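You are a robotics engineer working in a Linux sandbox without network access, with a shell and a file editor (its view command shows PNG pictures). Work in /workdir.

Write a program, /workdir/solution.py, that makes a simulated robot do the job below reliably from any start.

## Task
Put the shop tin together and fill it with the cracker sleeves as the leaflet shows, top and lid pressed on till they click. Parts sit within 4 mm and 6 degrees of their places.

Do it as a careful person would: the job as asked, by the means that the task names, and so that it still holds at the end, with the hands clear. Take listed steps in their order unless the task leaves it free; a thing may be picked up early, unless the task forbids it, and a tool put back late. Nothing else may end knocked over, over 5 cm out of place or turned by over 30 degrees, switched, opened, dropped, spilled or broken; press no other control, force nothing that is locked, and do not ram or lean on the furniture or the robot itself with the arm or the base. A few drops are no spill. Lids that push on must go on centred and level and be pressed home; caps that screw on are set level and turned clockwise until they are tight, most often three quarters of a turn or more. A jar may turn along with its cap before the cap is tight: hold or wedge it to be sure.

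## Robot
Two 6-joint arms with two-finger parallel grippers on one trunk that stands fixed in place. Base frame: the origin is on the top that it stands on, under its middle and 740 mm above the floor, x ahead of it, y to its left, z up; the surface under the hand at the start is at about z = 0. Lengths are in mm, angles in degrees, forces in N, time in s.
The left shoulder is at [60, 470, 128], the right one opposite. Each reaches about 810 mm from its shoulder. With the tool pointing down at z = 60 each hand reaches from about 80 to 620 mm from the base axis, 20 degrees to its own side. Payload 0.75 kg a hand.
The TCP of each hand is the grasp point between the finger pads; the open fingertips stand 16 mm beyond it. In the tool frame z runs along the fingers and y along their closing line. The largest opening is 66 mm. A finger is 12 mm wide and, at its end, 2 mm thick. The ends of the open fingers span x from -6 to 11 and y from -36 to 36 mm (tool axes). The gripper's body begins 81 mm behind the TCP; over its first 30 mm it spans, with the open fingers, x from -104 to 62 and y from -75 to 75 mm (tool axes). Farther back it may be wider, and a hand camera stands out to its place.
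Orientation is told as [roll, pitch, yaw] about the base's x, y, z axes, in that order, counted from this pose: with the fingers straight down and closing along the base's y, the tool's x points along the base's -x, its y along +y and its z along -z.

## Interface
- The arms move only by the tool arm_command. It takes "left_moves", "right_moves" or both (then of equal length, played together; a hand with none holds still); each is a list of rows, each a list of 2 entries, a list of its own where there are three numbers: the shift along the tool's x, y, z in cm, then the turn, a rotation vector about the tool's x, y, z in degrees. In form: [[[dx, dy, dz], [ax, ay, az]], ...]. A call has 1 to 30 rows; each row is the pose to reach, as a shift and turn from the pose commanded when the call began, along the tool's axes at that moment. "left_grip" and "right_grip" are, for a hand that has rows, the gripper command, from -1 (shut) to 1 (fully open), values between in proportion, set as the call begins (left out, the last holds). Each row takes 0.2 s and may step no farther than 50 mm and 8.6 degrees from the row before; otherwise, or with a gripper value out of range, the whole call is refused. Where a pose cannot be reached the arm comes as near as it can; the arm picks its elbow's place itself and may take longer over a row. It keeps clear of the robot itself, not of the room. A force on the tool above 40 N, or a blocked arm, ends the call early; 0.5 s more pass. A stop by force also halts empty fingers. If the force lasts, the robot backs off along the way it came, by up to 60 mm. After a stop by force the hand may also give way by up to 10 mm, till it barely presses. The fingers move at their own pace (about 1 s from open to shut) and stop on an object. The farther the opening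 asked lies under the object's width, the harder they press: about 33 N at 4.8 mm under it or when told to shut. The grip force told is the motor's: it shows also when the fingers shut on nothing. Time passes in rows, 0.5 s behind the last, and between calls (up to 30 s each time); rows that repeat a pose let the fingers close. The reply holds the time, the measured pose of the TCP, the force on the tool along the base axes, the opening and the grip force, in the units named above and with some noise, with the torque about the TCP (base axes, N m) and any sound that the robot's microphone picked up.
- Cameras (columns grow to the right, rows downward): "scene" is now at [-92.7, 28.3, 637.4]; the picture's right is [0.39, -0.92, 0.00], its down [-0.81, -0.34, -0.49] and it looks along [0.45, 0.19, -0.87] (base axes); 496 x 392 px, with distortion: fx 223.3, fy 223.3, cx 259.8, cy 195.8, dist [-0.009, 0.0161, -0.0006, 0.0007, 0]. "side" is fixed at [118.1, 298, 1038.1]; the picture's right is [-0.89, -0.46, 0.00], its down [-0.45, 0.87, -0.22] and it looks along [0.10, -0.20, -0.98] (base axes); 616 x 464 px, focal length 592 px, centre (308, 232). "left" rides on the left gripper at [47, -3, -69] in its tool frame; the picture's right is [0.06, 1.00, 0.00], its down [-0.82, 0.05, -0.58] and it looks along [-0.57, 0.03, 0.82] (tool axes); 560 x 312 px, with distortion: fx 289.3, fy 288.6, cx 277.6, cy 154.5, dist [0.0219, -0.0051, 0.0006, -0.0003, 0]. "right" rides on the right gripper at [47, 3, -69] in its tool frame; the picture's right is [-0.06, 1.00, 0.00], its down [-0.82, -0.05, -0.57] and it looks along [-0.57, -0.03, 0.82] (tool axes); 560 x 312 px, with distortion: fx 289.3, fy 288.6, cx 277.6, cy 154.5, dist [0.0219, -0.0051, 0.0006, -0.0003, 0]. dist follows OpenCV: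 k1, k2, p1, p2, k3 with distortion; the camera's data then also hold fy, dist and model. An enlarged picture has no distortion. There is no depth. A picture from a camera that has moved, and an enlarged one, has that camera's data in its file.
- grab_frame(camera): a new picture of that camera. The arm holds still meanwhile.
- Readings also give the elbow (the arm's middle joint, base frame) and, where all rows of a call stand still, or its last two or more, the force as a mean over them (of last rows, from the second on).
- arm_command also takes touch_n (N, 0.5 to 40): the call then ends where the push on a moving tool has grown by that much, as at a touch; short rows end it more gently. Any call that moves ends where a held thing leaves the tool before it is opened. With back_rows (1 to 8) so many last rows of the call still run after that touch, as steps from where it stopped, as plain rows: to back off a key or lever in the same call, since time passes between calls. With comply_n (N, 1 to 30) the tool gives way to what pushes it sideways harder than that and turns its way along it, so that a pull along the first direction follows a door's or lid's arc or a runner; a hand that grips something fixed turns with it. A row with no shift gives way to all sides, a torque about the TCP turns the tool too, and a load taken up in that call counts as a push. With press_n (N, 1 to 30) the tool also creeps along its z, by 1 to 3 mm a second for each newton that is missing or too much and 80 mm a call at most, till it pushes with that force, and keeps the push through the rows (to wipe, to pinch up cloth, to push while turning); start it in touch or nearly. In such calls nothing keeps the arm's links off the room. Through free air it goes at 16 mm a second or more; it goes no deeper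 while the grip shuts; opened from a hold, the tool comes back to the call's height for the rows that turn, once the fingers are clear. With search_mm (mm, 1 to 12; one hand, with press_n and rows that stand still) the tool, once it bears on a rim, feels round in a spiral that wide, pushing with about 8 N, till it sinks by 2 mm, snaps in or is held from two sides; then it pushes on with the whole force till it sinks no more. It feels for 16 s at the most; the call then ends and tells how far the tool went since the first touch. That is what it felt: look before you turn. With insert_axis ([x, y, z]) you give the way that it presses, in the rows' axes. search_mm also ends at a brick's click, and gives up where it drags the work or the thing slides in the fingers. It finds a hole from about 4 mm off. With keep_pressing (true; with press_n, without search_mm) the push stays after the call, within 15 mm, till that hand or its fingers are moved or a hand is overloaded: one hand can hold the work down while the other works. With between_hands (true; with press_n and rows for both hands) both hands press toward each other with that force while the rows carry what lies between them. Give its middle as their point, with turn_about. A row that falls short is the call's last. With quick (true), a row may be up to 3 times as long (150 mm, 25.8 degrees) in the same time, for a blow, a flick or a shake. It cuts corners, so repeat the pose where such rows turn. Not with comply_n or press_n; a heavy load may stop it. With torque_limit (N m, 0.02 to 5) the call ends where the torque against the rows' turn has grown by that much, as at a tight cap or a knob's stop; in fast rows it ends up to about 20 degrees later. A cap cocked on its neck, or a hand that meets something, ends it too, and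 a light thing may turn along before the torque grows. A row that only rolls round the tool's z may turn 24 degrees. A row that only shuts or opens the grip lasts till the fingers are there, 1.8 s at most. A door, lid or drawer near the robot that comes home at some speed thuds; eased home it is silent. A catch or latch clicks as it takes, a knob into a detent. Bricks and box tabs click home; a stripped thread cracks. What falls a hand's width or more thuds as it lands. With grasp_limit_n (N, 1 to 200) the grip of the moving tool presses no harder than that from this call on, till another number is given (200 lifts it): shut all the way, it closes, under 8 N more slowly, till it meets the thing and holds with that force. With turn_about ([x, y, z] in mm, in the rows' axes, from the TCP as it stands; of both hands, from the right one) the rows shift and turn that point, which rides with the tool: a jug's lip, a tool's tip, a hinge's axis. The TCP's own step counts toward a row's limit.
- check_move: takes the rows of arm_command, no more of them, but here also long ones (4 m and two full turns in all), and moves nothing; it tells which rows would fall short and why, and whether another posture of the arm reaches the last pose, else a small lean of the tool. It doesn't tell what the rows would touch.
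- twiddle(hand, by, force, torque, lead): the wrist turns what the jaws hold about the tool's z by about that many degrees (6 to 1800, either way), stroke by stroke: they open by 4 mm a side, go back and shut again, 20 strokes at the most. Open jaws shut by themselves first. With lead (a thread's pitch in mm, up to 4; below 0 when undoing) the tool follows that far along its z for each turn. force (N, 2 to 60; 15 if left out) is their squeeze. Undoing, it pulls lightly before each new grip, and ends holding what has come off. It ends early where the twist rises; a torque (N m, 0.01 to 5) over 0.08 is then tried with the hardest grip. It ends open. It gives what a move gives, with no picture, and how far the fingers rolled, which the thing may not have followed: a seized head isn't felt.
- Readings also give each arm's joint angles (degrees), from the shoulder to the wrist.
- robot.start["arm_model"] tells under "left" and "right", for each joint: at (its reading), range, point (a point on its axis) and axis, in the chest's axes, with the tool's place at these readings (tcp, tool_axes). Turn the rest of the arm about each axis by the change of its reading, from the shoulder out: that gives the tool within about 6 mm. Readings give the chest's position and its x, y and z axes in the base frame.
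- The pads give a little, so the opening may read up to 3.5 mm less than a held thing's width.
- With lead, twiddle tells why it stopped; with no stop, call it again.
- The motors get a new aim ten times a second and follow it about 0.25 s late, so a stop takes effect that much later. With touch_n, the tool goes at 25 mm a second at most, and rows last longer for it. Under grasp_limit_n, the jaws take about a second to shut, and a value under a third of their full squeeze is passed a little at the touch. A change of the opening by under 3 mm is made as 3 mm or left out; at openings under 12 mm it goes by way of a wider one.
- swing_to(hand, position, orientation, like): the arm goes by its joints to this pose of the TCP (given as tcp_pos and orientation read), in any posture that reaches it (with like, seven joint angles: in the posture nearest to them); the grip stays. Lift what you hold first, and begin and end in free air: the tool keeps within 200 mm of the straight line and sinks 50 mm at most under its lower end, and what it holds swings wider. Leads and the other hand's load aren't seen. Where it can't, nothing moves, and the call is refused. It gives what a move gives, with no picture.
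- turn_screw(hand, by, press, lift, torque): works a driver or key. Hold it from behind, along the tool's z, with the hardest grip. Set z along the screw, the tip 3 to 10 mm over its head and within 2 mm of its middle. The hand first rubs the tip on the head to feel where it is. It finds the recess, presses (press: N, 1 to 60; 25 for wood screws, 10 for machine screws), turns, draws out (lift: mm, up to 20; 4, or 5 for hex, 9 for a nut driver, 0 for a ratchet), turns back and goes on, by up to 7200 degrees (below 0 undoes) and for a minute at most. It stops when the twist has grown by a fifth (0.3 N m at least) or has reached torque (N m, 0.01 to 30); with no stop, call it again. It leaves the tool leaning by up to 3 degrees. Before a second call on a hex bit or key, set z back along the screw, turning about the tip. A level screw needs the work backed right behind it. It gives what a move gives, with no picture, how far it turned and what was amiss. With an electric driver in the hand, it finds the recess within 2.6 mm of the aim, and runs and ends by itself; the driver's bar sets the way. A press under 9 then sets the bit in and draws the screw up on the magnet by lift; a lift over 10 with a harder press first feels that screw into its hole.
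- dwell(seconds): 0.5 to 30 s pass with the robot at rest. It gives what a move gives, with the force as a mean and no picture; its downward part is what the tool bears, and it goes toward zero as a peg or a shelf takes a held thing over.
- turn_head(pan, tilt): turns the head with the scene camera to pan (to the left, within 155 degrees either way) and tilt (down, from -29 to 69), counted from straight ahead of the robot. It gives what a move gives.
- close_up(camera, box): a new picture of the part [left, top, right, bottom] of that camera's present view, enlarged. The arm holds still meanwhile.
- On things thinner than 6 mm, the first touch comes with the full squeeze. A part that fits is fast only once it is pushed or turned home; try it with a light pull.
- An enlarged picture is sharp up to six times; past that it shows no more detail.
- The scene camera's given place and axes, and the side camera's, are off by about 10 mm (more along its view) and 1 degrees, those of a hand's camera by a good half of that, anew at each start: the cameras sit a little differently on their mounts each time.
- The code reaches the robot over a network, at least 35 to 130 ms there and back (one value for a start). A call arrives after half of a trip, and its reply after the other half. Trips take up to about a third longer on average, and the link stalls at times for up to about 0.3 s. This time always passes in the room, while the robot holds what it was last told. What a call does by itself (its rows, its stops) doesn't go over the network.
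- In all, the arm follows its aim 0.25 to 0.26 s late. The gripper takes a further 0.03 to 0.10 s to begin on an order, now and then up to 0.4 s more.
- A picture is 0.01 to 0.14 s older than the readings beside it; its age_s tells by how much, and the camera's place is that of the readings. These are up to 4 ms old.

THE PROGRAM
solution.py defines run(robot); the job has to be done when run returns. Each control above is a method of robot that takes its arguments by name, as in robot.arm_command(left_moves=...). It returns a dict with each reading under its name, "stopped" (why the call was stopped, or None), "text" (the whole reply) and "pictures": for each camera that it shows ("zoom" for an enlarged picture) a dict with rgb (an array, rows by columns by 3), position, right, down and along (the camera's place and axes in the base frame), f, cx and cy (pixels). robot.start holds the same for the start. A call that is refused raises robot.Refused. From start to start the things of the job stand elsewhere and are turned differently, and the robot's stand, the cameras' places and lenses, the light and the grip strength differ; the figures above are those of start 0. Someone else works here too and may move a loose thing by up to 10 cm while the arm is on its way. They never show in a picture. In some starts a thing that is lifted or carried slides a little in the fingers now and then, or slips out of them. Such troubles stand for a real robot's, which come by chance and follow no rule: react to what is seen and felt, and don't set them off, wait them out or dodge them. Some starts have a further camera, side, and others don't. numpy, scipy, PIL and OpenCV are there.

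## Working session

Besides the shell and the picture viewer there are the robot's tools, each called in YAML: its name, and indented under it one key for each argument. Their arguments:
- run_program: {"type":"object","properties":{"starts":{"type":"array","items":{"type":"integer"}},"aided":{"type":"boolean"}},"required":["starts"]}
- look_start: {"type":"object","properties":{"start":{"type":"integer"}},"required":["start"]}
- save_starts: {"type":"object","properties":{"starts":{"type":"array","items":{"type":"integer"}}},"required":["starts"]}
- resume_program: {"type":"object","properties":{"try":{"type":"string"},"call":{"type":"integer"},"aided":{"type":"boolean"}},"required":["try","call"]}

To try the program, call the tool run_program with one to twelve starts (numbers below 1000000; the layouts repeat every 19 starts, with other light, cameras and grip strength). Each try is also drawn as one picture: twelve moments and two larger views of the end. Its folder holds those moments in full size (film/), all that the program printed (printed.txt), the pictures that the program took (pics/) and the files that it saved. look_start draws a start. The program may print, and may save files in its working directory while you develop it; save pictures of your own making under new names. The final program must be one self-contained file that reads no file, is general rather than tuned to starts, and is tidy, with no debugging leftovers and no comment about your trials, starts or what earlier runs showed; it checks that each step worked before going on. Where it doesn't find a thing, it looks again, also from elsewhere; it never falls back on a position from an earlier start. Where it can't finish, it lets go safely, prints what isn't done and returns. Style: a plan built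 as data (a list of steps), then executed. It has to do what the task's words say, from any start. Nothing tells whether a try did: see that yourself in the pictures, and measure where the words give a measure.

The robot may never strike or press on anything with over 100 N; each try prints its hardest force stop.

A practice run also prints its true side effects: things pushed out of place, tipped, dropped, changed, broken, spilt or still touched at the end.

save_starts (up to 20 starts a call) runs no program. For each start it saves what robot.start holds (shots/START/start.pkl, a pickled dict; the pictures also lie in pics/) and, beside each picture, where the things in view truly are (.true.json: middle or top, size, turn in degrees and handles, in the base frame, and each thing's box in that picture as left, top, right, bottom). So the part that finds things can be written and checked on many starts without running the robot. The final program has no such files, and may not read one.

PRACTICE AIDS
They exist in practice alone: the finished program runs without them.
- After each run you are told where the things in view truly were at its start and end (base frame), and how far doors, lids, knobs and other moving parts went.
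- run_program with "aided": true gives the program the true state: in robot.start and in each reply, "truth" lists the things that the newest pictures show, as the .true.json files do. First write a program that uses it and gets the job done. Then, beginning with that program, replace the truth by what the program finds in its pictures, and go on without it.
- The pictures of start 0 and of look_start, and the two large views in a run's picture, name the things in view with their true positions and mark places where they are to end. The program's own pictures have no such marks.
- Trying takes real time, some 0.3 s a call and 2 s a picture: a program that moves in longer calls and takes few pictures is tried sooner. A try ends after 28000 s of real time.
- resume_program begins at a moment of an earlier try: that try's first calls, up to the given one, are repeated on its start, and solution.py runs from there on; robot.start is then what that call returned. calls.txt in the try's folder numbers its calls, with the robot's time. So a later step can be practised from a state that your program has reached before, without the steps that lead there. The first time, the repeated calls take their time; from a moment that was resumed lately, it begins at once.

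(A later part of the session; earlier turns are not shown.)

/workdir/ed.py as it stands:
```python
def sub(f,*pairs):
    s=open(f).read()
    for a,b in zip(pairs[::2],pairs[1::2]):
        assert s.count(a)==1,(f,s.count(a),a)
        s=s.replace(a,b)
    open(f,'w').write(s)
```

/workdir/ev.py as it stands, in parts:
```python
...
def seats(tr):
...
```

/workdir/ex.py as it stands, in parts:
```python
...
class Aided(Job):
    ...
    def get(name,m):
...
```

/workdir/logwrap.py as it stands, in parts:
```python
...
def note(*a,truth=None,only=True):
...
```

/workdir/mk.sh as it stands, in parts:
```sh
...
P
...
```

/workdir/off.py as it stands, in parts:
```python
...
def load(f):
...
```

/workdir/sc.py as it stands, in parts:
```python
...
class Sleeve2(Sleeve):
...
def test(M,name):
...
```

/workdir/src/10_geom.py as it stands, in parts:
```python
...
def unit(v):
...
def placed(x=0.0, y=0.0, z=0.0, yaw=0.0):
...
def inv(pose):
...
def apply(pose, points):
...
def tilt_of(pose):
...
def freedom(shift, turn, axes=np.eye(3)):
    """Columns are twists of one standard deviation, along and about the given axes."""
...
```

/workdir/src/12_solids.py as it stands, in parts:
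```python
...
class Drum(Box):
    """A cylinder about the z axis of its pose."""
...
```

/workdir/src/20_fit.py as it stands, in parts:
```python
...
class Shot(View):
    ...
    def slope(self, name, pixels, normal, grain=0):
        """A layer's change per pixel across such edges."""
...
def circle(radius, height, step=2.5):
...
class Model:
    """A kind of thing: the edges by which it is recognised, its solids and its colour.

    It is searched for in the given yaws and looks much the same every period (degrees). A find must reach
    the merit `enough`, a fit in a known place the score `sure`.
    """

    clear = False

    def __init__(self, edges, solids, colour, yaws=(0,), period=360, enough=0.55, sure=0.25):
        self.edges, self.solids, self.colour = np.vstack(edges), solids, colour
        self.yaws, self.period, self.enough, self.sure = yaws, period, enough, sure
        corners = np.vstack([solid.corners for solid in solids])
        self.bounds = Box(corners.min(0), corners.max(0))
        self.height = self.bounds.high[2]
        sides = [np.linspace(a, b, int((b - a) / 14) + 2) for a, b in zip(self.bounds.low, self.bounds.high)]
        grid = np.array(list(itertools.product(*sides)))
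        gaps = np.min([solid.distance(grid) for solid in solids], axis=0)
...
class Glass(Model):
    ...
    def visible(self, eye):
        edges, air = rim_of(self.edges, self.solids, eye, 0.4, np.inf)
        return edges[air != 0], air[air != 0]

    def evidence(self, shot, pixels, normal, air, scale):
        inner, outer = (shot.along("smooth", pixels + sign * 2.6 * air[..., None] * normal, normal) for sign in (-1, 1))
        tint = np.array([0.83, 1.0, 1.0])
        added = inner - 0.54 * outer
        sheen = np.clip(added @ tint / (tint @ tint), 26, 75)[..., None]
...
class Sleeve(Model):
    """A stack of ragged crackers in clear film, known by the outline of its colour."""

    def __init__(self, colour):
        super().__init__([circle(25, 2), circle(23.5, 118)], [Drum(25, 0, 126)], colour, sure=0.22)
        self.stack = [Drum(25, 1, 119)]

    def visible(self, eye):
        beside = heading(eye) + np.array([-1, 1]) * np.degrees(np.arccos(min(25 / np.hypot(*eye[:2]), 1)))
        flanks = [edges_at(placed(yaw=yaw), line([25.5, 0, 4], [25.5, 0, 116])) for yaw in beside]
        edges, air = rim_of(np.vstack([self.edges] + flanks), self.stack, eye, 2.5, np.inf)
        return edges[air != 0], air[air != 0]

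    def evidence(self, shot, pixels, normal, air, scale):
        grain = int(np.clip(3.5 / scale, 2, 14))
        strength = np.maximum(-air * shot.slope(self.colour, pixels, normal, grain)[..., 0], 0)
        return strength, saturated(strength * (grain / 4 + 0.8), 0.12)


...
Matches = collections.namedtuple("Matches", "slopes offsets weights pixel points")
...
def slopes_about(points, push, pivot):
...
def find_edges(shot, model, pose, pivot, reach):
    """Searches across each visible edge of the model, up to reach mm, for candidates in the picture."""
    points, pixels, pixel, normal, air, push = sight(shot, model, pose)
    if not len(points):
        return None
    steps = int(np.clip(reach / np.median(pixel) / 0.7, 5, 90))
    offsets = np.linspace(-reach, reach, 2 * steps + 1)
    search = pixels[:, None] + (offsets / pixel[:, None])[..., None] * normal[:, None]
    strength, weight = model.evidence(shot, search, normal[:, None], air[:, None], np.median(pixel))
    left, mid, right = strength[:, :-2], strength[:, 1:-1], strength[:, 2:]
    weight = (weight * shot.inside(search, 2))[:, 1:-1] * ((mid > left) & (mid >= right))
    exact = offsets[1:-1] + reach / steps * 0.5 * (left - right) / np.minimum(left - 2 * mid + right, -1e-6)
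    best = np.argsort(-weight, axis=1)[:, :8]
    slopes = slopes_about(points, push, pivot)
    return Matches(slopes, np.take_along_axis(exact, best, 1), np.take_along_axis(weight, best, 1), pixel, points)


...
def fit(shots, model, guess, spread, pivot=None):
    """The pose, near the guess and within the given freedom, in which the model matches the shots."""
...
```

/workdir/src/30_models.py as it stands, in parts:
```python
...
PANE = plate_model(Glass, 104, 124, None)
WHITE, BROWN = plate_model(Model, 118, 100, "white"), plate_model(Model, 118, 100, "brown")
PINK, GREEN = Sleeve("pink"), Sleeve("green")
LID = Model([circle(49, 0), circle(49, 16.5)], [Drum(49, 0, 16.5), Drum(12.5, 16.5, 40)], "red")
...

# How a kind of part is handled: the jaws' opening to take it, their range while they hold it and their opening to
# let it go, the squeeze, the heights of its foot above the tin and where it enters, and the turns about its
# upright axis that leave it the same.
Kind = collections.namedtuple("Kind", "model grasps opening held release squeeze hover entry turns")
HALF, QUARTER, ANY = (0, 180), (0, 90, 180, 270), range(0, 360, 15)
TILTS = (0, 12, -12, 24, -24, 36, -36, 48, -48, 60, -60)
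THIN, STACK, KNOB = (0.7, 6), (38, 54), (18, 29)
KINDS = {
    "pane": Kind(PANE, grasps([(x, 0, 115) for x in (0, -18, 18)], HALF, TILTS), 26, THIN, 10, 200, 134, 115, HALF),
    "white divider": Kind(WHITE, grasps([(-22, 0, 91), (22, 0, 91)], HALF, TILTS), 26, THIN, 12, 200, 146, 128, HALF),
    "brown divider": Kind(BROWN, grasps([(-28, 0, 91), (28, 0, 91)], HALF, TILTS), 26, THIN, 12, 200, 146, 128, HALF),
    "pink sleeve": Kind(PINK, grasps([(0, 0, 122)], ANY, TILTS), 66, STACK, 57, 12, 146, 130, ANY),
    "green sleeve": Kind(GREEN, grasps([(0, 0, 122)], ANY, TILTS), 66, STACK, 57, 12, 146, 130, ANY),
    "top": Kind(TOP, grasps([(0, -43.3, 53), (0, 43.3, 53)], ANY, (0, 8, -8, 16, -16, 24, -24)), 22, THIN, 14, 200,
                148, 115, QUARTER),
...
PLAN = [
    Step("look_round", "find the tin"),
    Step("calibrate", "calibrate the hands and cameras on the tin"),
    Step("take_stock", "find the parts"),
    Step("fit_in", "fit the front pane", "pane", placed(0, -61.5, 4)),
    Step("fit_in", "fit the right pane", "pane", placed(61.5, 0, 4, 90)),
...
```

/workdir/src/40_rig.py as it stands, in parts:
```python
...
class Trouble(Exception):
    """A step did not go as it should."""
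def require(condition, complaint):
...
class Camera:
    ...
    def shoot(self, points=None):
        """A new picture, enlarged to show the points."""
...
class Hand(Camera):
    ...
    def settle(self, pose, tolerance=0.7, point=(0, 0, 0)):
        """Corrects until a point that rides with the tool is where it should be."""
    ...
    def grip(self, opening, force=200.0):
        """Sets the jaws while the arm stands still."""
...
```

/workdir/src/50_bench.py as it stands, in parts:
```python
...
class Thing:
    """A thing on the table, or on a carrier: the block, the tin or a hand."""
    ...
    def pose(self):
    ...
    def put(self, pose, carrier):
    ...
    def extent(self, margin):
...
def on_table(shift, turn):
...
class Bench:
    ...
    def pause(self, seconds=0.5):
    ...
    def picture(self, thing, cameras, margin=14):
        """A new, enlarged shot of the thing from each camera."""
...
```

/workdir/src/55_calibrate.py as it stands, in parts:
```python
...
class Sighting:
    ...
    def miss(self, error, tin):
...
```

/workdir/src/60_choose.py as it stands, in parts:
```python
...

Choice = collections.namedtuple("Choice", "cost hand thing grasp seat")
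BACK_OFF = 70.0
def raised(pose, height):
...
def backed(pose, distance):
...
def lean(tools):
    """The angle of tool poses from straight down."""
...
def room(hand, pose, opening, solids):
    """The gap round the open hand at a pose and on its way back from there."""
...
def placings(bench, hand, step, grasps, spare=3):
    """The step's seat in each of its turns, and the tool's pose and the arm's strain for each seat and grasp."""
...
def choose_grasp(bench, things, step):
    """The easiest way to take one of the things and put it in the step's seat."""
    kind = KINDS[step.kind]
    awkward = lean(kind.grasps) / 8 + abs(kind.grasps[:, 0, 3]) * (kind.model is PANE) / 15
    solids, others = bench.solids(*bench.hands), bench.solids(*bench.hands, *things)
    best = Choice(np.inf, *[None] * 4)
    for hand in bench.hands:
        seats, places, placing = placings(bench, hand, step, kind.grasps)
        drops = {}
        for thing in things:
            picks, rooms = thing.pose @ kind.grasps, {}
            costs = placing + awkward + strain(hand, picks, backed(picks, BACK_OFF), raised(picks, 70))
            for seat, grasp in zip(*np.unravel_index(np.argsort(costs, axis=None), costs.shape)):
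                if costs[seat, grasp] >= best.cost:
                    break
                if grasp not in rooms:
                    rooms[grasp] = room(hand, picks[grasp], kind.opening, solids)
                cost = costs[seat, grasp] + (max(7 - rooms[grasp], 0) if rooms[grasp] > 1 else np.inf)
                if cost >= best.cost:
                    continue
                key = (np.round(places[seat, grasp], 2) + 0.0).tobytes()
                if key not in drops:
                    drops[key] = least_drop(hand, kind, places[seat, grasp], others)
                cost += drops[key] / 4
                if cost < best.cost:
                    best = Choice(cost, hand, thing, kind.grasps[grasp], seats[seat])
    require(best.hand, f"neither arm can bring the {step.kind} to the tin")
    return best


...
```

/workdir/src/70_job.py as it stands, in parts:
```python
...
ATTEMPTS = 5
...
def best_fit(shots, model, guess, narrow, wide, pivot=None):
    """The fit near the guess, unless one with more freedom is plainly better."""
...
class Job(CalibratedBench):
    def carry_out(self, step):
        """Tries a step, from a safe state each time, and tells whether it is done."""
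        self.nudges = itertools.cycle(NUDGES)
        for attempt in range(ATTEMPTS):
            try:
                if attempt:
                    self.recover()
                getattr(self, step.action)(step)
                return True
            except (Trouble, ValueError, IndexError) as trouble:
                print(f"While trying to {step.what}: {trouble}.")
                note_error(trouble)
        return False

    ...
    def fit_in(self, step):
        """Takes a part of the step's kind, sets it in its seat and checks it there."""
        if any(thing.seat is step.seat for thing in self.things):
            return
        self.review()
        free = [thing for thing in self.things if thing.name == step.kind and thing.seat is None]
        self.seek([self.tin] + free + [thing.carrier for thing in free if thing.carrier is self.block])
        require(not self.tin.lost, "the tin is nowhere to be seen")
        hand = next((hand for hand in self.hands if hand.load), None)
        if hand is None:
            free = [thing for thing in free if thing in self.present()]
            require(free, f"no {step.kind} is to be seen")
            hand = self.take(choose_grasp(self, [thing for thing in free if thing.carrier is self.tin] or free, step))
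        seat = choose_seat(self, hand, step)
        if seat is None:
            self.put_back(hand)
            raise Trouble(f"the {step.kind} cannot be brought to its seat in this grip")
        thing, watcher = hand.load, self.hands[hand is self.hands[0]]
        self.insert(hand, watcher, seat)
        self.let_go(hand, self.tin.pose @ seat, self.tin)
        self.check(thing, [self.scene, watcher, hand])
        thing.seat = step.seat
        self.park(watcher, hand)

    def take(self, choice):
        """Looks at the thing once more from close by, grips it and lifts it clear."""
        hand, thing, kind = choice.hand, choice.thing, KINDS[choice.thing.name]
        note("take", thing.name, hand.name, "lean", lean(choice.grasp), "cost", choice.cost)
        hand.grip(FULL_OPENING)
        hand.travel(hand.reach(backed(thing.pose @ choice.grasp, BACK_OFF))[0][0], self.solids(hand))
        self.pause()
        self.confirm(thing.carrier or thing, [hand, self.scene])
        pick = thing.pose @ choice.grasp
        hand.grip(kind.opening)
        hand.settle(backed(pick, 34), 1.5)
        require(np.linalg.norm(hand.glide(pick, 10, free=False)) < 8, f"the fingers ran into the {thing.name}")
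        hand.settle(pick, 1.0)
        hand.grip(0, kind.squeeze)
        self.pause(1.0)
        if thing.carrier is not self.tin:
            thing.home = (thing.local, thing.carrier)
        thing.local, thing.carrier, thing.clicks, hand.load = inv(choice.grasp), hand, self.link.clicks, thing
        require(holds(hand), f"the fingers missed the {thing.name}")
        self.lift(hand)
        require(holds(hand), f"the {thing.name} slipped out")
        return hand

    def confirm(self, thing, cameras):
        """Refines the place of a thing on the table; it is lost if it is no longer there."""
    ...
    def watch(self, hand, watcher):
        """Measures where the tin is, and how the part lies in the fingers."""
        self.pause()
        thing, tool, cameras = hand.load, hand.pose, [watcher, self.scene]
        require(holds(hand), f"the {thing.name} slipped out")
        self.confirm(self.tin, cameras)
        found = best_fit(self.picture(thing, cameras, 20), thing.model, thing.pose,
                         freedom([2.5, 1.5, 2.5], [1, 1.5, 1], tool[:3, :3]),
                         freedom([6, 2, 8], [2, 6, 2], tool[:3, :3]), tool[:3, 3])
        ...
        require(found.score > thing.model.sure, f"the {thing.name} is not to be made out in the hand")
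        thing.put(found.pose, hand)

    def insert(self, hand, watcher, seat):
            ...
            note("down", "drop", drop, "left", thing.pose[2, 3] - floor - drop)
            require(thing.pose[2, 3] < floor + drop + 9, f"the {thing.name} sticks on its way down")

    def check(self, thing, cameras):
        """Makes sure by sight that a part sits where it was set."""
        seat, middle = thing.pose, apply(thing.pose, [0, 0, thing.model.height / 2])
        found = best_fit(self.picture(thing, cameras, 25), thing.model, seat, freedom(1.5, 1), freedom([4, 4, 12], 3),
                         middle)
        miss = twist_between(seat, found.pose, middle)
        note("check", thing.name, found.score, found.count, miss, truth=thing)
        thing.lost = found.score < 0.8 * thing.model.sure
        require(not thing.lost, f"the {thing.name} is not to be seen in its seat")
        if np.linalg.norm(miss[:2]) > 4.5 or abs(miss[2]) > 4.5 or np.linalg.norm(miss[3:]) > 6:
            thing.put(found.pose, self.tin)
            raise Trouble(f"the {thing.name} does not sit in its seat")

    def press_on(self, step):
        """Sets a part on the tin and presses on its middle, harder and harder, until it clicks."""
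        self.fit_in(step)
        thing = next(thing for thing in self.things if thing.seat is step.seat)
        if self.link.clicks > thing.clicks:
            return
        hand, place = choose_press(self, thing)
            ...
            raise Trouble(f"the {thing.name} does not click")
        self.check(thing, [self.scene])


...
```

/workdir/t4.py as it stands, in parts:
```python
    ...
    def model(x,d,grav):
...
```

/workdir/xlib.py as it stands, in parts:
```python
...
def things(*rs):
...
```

View /workdir/v/a.png

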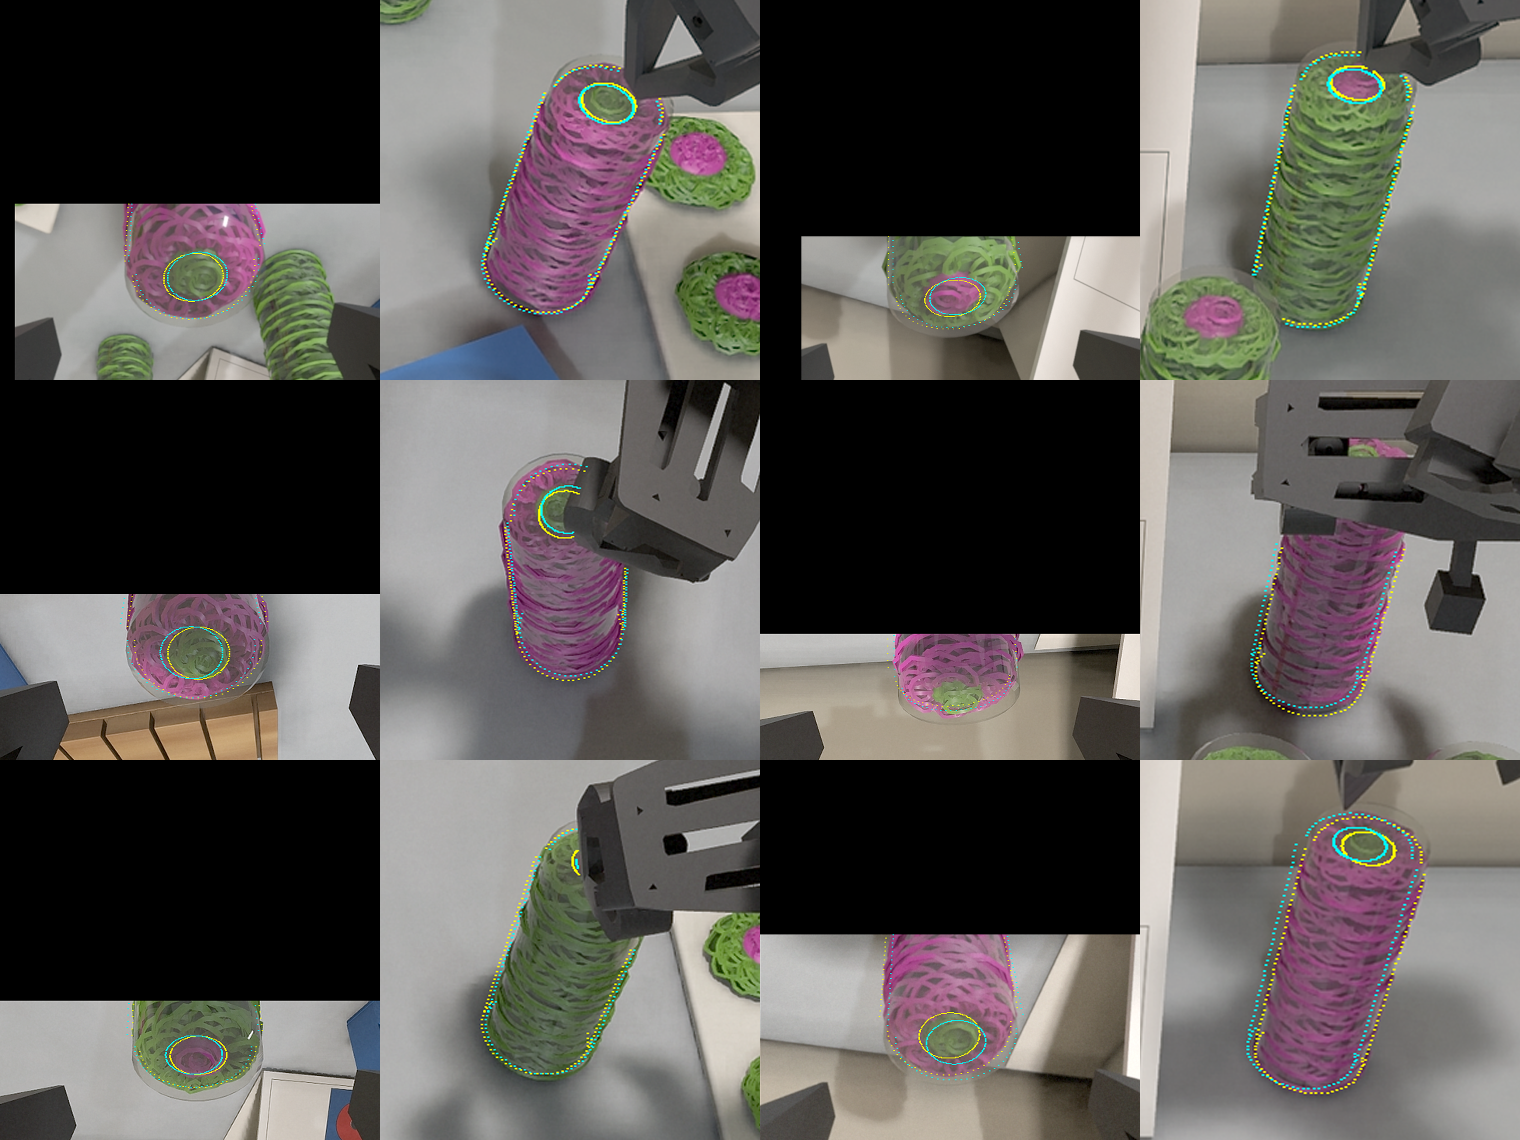

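```bash
cd /workdir && cat > sc4.py <<'E'
from sc import *
import dev
Sleeve2.sign=-1;mk=lambda **k:(Sleeve2('pink','green',**k),Sleeve2('green','pink',**k))
_fe=dev.find_edges
for rough,fl in [(0,25.5),(1,25.5),(1.5,25.5),(2.2,25.5),(1.5,25),(2.2,25)]:
    def fe(shot,model,pose,pivot,reach):
        m=_fe(shot,model,pose,pivot,reach+1.5*rough)
        return m and m._replace(pixel=np.maximum(m.pixel,rough))
    dev.find_edges=fe
    test(mk(r=11,h=120.5,step=.5,top=(22.5,119),flank=fl),str((rough,fl)))
E
time python sc4.py; sed -n '/== 13/,$p' runs/013_start1/out.txt | cut -c1-150 | head -12; python - <<'E'
import pickle
L=pickle.load(open('/workdir/runs/013_start1/log.pkl','rb'))
for n,c,kw,r,dt in L[874:896]:
    s=[k[:-6] for k in kw if k.endswith('_moves')]
    print(n,c,s,{k:v for k,v in kw.items() if 'grip' in k},*[(r[k+'_tcp_pos'],r[k+'_orientation'],r[k+'_opening'],r[k+'_grip_force']) for k in s],[(t['centre'],t['tilt']) for t in r.get('truth',[]) if 'lid' in t['name']] if c=='close_up' else '')
E
```

```text
(0, 25.5) table rms 2.61 max 5.7 sc 0.36/0.30 | held rms 1.14 max 2.7 sc 0.42/0.35 | in rms 1.25 max 2.1 sc 0.39/0.27
(1, 25.5) table rms 2.26 max 4.9 sc 0.56/0.41 | held rms 1.05 max 2.7 sc 0.56/0.46 | in rms 1.23 max 2.2 sc 0.58/0.46
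(1.5, 25.5) table rms 2.12 max 4.4 sc 0.68/0.52 | held rms 0.96 max 2.5 sc 0.67/0.55 | in rms 1.21 max 2.2 sc 0.68/0.54
(2.2, 25.5) table rms 1.95 max 3.6 sc 0.78/0.62 | held rms 0.95 max 2.3 sc 0.75/0.63 | in rms 1.17 max 2.2 sc 0.76/0.62
(1.5, 25) table rms 2.12 max 4.3 sc 0.65/0.48 | held rms 1.10 max 2.8 sc 0.65/0.56 | in rms 1.22 max 2.3 sc 0.67/0.54
(2.2, 25) table rms 1.97 max 3.6 sc 0.76/0.61 | held rms 1.03 max 2.7 sc 0.74/0.61 | in rms 1.21 max 2.3 sc 0.76/0.62
869/1256 f266 == 13 put the lid on and press it till it clicks real 1470
870/1256 f266 changed tin 0.45
872/1256 f268 cand tin scene 0.37 0.6 229 [354.6 13.6] 4.93
872/1256 f268 take lid left lean 12 cost 4.8
877/1264 f269 confirm lid 0.57 246 [1.2 0.5 0] T- [6.5 3.9 0] tilt 0
884/1276 f269 TROUBLE the fingers missed the lid
895/1288 f271 cand lid scene 0.48 0.61 181 [325.6 299] 0
895/1288 f271 take lid left lean 12 cost 4.8
900/1295 f272 confirm lid 0.53 244 [0.01 0.06 -0.01] T- [6.4 4 0] tilt 0
916/1324 f273 confirm tin 0.57 317 [0.13 0.33 0.31] T- [6.4 3.4 0.5] tilt 0
918/1324 f276 watch lid 0.69 311 [0.1 0 -1.7 0.5 0 0] z 168.55 open 24.5 T- [6.9 3.2 -2.2] tilt 1
926/1333 f277 confirm tin 0.57 316 [-0.02 0 -0.03] T- [6.3 3.1 0.5] tilt 0
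874 arm_command ['left'] {} ([265.5, 353.4, 103.9], [3.0, -12.5, -33.6], 65.9, 0.0) 
875 dwell [] {} 
876 close_up [] {} [([278.0, 345.0, 20.0], 0)]
877 close_up [] {} [([278.0, 345.0, 20.0], 0)]
878 arm_command ['left'] {'left_grip': 0.5151515151515151} ([265.0, 353.2, 103.4], [3.0, -12.4, -33.6], 49.7, 0.0) 
879 arm_command ['left'] {} ([271.0, 348.0, 70.1], [2.5, -13.0, -33.6], 49.7, 0.0) 
880 arm_command ['left'] {} ([275.3, 343.4, 38.9], [2.3, -12.9, -33.5], 49.7, 0.0) 
881 arm_command ['left'] {} ([275.8, 343.2, 36.5], [2.3, -12.9, -33.5], 49.7, 0.0) 
882 arm_command ['left'] {} ([276.1, 342.8, 36.6], [2.1, -13.0, -33.4], 49.7, 0.0) 
883 arm_command ['left'] {'left_grip': -1.0} ([276.6, 341.7, 36.6], [2.0, -13.2, -33.5], 0.0, 24.4) 
884 dwell [] {} 
885 dwell [] {} 
886 swing_to [] {} 
887 arm_command ['left'] {'left_grip': -0.7575757575757576} ([276.5, 341.9, 36.3], [2.0, -13.1, -33.5], 7.9, 0.1) 
888 arm_command ['left'] {} ([275.1, 344.4, 58.2], [2.1, -13.8, -33.1], 7.9, 0.0) 
889 arm_command ['left'] {} ([269.7, 346.6, 82.7], [2.3, -14.2, -33.1], 7.9, 0.0) 
890 arm_command ['left'] {} ([267.5, 348.9, 96.7], [2.6, -13.9, -33.2], 7.9, 0.0) 
891 swing_to [] {} 
892 arm_command ['left'] {} ([231.0, 449.4, 300.9], [1.9, -2.1, -0.3], 7.9, 0.0) 
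893 close_up [] {} [([332.0, 303.0, 20.0], 0)]
894 close_up [] {} [([332.0, 303.0, 20.0], 0)]
895 close_up [] {} [([332.0, 303.0, 20.0], 0)]
real	1m9.028s
user	2m5.655s
sys	0m1.760s
```

```bash
cd /workdir && cp -r src src_013 && cat > e1.py <<'E'
from ed import sub
sub('src/20_fit.py',
'''    clear = False

    def __init__(self, edges, solids''','''    clear, rough = False, 0.0

    def __init__(self, edges, solids''',
'''    """A stack of ragged crackers in clear film, known by the outline of its colour."""

    def __init__(self, colour):
        super().__init__([circle(25, 2), circle(23.5, 118)], [Drum(25, 0, 126)], colour, sure=0.22)
        self.stack = [Drum(25, 1, 119)]
''','''    """A stack of ragged crackers in clear film, known by the outline of its colour and by the rosette on top."""

    rough = 2.0

    def __init__(self, colour, rosette):
        super().__init__([circle(25, 2), circle(22.5, 119)], [Drum(25, 0, 126)], colour, enough=0.85, sure=0.42)
        self.stack, self.rosette, self.ring = [Drum(25, 1, 119)], rosette, circle(11, 120.5, 0.5)
''',
'''        return edges[air != 0], air[air != 0]

    def evidence(self, shot, pixels, normal, air, scale):
        grain = int(np.clip(3.5 / scale, 2, 14))
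        strength = np.maximum(-air * shot.slope(self.colour, pixels, normal, grain)[..., 0], 0)
''','''        ring = self.ring[unit(eye - self.ring[:, :3])[:, 2] > 0.5]
        return np.vstack([edges[air != 0], ring]), np.r_[air[air != 0], np.full(len(ring), -1)]

    def evidence(self, shot, pixels, normal, air, scale):
        grain = int(np.clip(3.5 / scale, 2, 14))
        own, other = (shot.slope(colour, pixels, normal, grain)[..., 0] for colour in (self.colour, self.rosette))
        strength = np.maximum(air * (other - own), 0)
''',
'''    steps = int(np.clip(reach /''','''    reach += 1.5 * model.rough
    steps = int(np.clip(reach /''',
'''    slopes = slopes_about(points, push, pivot)
    return Matches(slopes, np.take_along_axis(exact, best, 1), np.take_along_axis(weight, best, 1), pixel, points)
''','''    return Matches(slopes_about(points, push, pivot), np.take_along_axis(exact, best, 1),
                   np.take_along_axis(weight, best, 1), np.maximum(pixel, model.rough), points)
''')
sub('src/30_models.py','Sleeve("pink"), Sleeve("green")','Sleeve("pink", "green"), Sleeve("green", "pink")')
E
python e1.py && cat > sc5.py <<'E'
from sc import *
test((PINK,GREEN),'new')
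rng=np.random.default_rng(0)
for dist in (12,20,35,60):
    S=[];E=[]
    for d in D:
        if d['true'][2]<100:
            a=rng.uniform(0,6.3);g=placed(dist*np.cos(a),dist*np.sin(a))@d['guess'];f=fit(d['shots'],globals()[d['model']],g,on_table(3,2))
            e=np.linalg.norm((f.pose-d['fit'].pose)[:2,3]);E.append(e<4.5)
            if e>4.5:S.append(f.score)
    print(dist,np.mean(E),np.sort(S)[::-1][:8].round(2).tolist())
print('other colour',np.sort([fit(d['shots'],GREEN if d['model']=='PINK' else PINK,d['guess'],on_table(3,2)).score for d in D if d['true'][2]<100])[::-1][:5].round(2).tolist())
E
python sc5.py; grep -h "cand .* sleeve" runs/013*/out.txt | cut -c1-100 | awk '{print $4,$6,$7,$8,$9}' | tr '\n' ';'
```

```text
new table rms 1.99 max 3.7 sc 0.76/0.60 | held rms 0.95 max 2.3 sc 0.73/0.61 | in rms 1.19 max 2.2 sc 0.75/0.60
12 0.9166666666666666 [0.75, 0.7]
20 0.08333333333333333 [0.7, 0.33, 0.26, 0.21, 0.16, 0.16, 0.15, 0.13]
35 0.0 [0.23, 0.21, 0.17, 0.17, 0.15, 0.15, 0.15, 0.13]
60 0.0 [0.15, 0.14, 0.14, 0.09, 0.07, 0.07, 0.07, 0.07]
other colour [0.25, 0.22, 0.21, 0.19, 0.18]
pink scene 0.55 0.35 148;green scene 0.53 0.35 148;pink scene 0.51 0.3 147;green scene 0.5 0.37 135;pink scene 0.54 0.35 148;green scene 0.52 0.32 147;pink scene 0.51 0.32 148;green scene 0.52 0.29 148;pink scene 0.55 0.41 148;green scene 0.55 0.35 148;pink scene 0.55 0.34 147;green scene 0.55 0.38 148;
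```

```bash
cd /workdir && cat > e2.py <<'E'
from ed import sub
sub('src/30_models.py',
'''# How a kind of part is handled: the jaws' opening to take it, their range while they hold it and their opening to
# let it go, the squeeze, the heights of its foot above the tin and where it enters, and the turns about its
# upright axis that leave it the same.
Kind = collections.namedtuple("Kind", "model grasps opening held release squeeze hover entry turns")
''','''# How a kind of part is handled: the jaws' opening to take it, their range while they hold it and their opening to
# let it go, the squeeze, the heights of its foot above the tin and where it enters, the turns about its upright
# axis that leave it the same, and whether it stands loose in its seat, with nothing to guide it there.
Kind = collections.namedtuple("Kind", "model grasps opening held release squeeze hover entry turns loose",
                              defaults=(False,))
''',
'''    "pink sleeve": Kind(PINK, grasps([(0, 0, 122)], ANY, TILTS), 66, STACK, 57, 12, 146, 130, ANY),
    "green sleeve": Kind(GREEN, grasps([(0, 0, 122)], ANY, TILTS), 66, STACK, 57, 12, 146, 130, ANY),
''','''    "pink sleeve": Kind(PINK, grasps([(0, 0, 122)], ANY, TILTS), 66, STACK, 57, 12, 146, 130, ANY, True),
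    "green sleeve": Kind(GREEN, grasps([(0, 0, 122)], ANY, TILTS), 66, STACK, 57, 12, 146, 130, ANY, True),
''')
sub('src/60_choose.py',
'"cost hand thing grasp seat")','"cost hand thing grasp opening")',
'''    """The easiest way to take one of the things and put it in the step's seat."""
    kind = KINDS[step.kind]
    awkward = lean(kind.grasps) / 8 + abs(kind.grasps[:, 0, 3]) * (kind.model is PANE) / 15
''','''    """The easiest way to take one of the things and put it in the step's seat, or None.

    In the tin, where there is little room, a thing is taken higher up and with the jaws less wide.
    """
    kind = KINDS[step.kind]
    opening, rises = (kind.release, (0, 4, 8, 12, 16)) if things[0].carrier is bench.tin else (kind.opening, (0,))
    grasps = np.concatenate([raised(kind.grasps, rise) for rise in rises])
    grasps = grasps[grasps[:, 2, 3] + 16 * grasps[:, 2, 2] < kind.model.height - 7]
    awkward = lean(grasps) / 8 + abs(grasps[:, 0, 3]) * (kind.model is PANE) / 15
    awkward += (grasps[:, 2, 3] - grasps[0, 2, 3]) / 3
''',
'placings(bench, hand, step, kind.grasps)','placings(bench, hand, step, grasps)',
'thing.pose @ kind.grasps, {}','thing.pose @ grasps, {}',
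'room(hand, picks[grasp], kind.opening, solids)','room(hand, picks[grasp], opening, solids)',
'''Choice(cost, hand, thing, kind.grasps[grasp], seats[seat])
    require(best.hand, f"neither arm can bring the {step.kind} to the tin")
    return best
''','''Choice(cost, hand, thing, grasps[grasp], opening)
    return best if best.hand else None
''','seats, places, placing = ','_, places, placing = ')
sub('src/70_job.py',
'''        for attempt in range(ATTEMPTS):
            try:
                if attempt:''','''        for self.attempt in range(ATTEMPTS):
            try:
                if self.attempt:''',
'''            hand = self.take(choose_grasp(self, [thing for thing in free if thing.carrier is self.tin] or free, step))
''','''            choice = choose_grasp(self, [thing for thing in free if thing.carrier is self.tin] or free, step)
            require(choice, f"neither arm can bring the {step.kind} to its seat")
            hand = self.take(choice)
''',
'''        self.check(thing, [self.scene, watcher, hand])
''','''        self.check(step, thing, [self.scene, watcher, hand])
''',
'''        self.pause()
        self.confirm(thing.carrier or thing, [hand, self.scene])
        pick = thing.pose @ choice.grasp
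        hand.grip(kind.opening)
        hand.settle(backed(pick, 34), 1.5)
''','''        for _ in range(2):
            self.pause()
            self.confirm(thing.carrier or thing, [hand, self.scene])
            pick = thing.pose @ choice.grasp
            hand.grip(choice.opening)
            hand.settle(backed(pick, 34), 1.5)
''',
'''        found = best_fit(self.picture(thing, cameras, 20), thing.model, thing.pose,
''','''        found = best_fit(self.picture(thing, cameras + [hand] * (hand.opening > 40), 20), thing.model, thing.pose,
''',
'''            require(thing.pose[2, 3] < floor + drop + 9, f"the {thing.name} sticks on its way down")

    def check(self, thing, cameras):
        """Makes sure by sight that a part sits where it was set."""
        seat, middle = thing.pose, apply(thing.pose, [0, 0, thing.model.height / 2])
        found = best_fit(self.picture(thing, cameras, 25), thing.model, seat, freedom(1.5, 1), freedom([4, 4, 12], 3),
                         middle)
''','''            require(thing.pose[2, 3] < floor + drop + 9, f"the {thing.name} sticks on its way down")
            if kind.loose:
                hand.settle(tool(floor + drop + 2), 0.7, thing.local[:3, 3])

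    def check(self, step, thing, cameras):
        """Makes sure by sight that a part sits where it was set. A loose one near the limit is rather set anew."""
        loose, seat, middle = KINDS[step.kind].loose, thing.pose, apply(thing.pose, [0, 0, thing.model.height / 2])
        found = best_fit(self.picture(thing, cameras, 25), thing.model, seat,
                         on_table(3, 0) if loose else freedom(1.5, 1), freedom([4, 4, 12], 3), middle)
''',
'''        if np.linalg.norm(miss[:2]) > 4.5 or abs(miss[2]) > 4.5 or np.linalg.norm(miss[3:]) > 6:
            thing.put(found.pose, self.tin)
            raise Trouble(f"the {thing.name} does not sit in its seat")
''','''        thing.put(found.pose, self.tin)
        aside = np.linalg.norm(miss[:2])
        require(max(aside, abs(miss[2])) < 4.5 and np.linalg.norm(miss[3:]) < 6,
                f"the {thing.name} does not sit in its seat")
        require(not (loose and aside > 3.2 and self.attempt < 2 and choose_grasp(self, [thing], step)),
                f"the {thing.name} stands {aside:.1f} mm aside")
        if not loose:
            thing.put(seat, self.tin)
''',
'self.check(thing, [self.scene])','self.check(step, thing, [self.scene])')
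E
python e2.py && cat > fk.py <<'E'
"""fake(run, step): a Job in the logged state, without a robot"""
from dev import *
import dev
dev.note=lambda *a,**k:None
def fake(run,k):
    run=sorted(glob.glob('/workdir/runs/'+run+'*'))[0];L=pickle.load(open(run+'/log.pkl','rb'));st=pickle.load(open(run+'/states.pkl','rb'))[k]
    class R: start=L[0][3]
    for c,p in R.start['pictures'].items(): p['rgb']=np.zeros((392,496,3) if c=='scene' else (312,560,3))
    j=Job(R);j.things=[j.tin,j.leaflet,j.block][:len(st['things'])]+[Thing(t[0],KINDS[t[0]].model) for t in st['things'][3:]]
    ref=lambda c:None if c is None else (j.things+j.hands)[c]
    for t,(n,l,c,lost,home,seat,clicks) in zip(j.things,st['things']):
        t.local,t.carrier,t.lost,t.home,t.seat,t.clicks=l,ref(c),lost,(home[0],ref(home[1])),None if seat is None else PLAN[seat].seat,clicks
    for c,v in zip([j.scene]+j.hands,st['cams']):
        c.error,c.white=v[:2]
        if v[3] is not None: c.lead,c.command=v[2:4]
    r=[l[3] for l in L[:st['n']+1] if 'left_tcp_pos' in l[3]][-1]
    for h in j.hands: h.note(r)
    return j
E
cat > t9.py <<'E'
from fk import *
for run in('013_start1','013_start2','013_start3'):
  for k in range(3,14):
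    if k==13: continue
    j=fake(run,k+1);s=PLAN[k];t=[t for t in j.things if t.seat is s.seat][0];o=t.local.copy();out=[]
    for d in ([(4.5,0),(-4.5,0),(0,4.5),(0,-4.5),(3,3),(-3,-3),(3,-3),(-3,3)] if 'sleeve' in s.kind else [(0,0)]):
        t.local=placed(*d)@o;t0=time.time();c=choose_grasp(j,[t],s)
        out.append('%s%d/%d(%.0fs)'%(c.hand.name[0],c.grasp[2,3],lean(c.grasp),time.time()-t0) if c else 'NONE(%.0fs)'%(time.time()-t0))
    print(run[-1],k,*out,flush=True)
E
time python t9.py
```

```text
1 3 r131/12(1s)
1 4 l131/23(1s)
1 5 l131/12(1s)
1 6 l91/36(0s)
1 7 l91/12(0s)
1 8 l126/11(2s) l126/12(3s) l130/11(3s) l122/12(3s) l126/11(3s) l122/12(3s) l122/12(3s) l126/12(4s)
1 9 NONE(3s) NONE(3s) NONE(3s) NONE(3s) NONE(2s) NONE(2s) NONE(3s) r130/23(3s)
1 10 l130/23(2s) l122/23(2s) l126/23(2s) NONE(3s) l126/23(2s) l122/23(2s) NONE(3s) l126/23(2s)
1 11 r134/12(3s) r130/23(5s) r134/12(4s) NONE(3s) r130/12(4s) NONE(3s) NONE(4s) NONE(4s)
1 12 l53/0(0s)
2 3 r127/48(0s)
2 4 l131/23(0s)
2 5 r127/48(1s)
2 6 r99/23(0s)
2 7 l91/23(0s)
2 8 r126/23(3s) r126/23(3s) r130/23(3s) r122/23(3s) r126/23(3s) r122/23(3s) r122/23(3s) r130/23(4s)
2 9 l130/36(3s) NONE(3s) NONE(3s) NONE(3s) NONE(3s) NONE(2s) NONE(3s) NONE(3s)
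2 10 l130/23(4s) l126/23(4s) l130/23(3s) NONE(2s) l130/23(2s) l130/23(2s) l130/23(3s) l126/23(2s)
2 11 NONE(2s) NONE(2s) NONE(2s) r130/36(2s) NONE(2s) NONE(2s) NONE(2s) NONE(2s)
2 12 l52/23(0s)
3 3 l131/0(1s)
3 4 l131/0(1s)
3 5 r131/0(1s)
3 6 l91/0(0s)
3 7 r91/0(0s)
3 8 r122/0(2s) r122/0(4s) r130/0(3s) r122/0(2s) r130/0(2s) r122/0(2s) r122/0(2s) r130/0(3s)
3 9 NONE(4s) l134/0(4s) l134/0(4s) l130/0(4s) NONE(4s) NONE(4s) NONE(4s) l134/0(4s)
3 10 l134/0(4s) l126/0(3s) l130/0(3s) l134/0(4s) l130/0(3s) l130/0(3s) l134/0(4s) l130/0(3s)
3 11 r134/12(5s) r130/12(7s) r134/12(5s) l130/23(6s) r134/12(8s) NONE(4s) NONE(4s) NONE(5s)
3 12 r53/0(1s)
real	5m11.416s
user	5m9.828s
sys	0m1.639s
```

```bash
cd /workdir && cat >> logwrap.py <<'E'
def _where(j,t,tag):
    j.scene.shoot(j.tin.extent(30))
    tin=[x for x in R.truth if x['name']=='blue shop tin']
    if tin:
        T=inv(placed(*tin[0]['centre'][:2],0,tin[0]['yaw']));mid=apply(t.pose,[0,0,63])
        c=min([x for x in R.truth if 'sleeve' in x['name']],key=lambda x:np.linalg.norm(x['centre']-mid))
        note(tag,'true',apply(T,c['centre']),'tilt',c['tilt'],'est',apply(inv(j.tin.pose),mid),tilt_of(t.pose))
_let=Job.let_go
def _let2(j,hand,pose,carrier):
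    t=hand.load
    if 'sleeve' not in t.name or not R.truth: return _let(j,hand,pose,carrier)
    _where(j,t,'release');_let(j,hand,pose,carrier);_where(j,t,'released')
Job.let_go=_let2
E
./mk.sh
```

```text
(no output)
```

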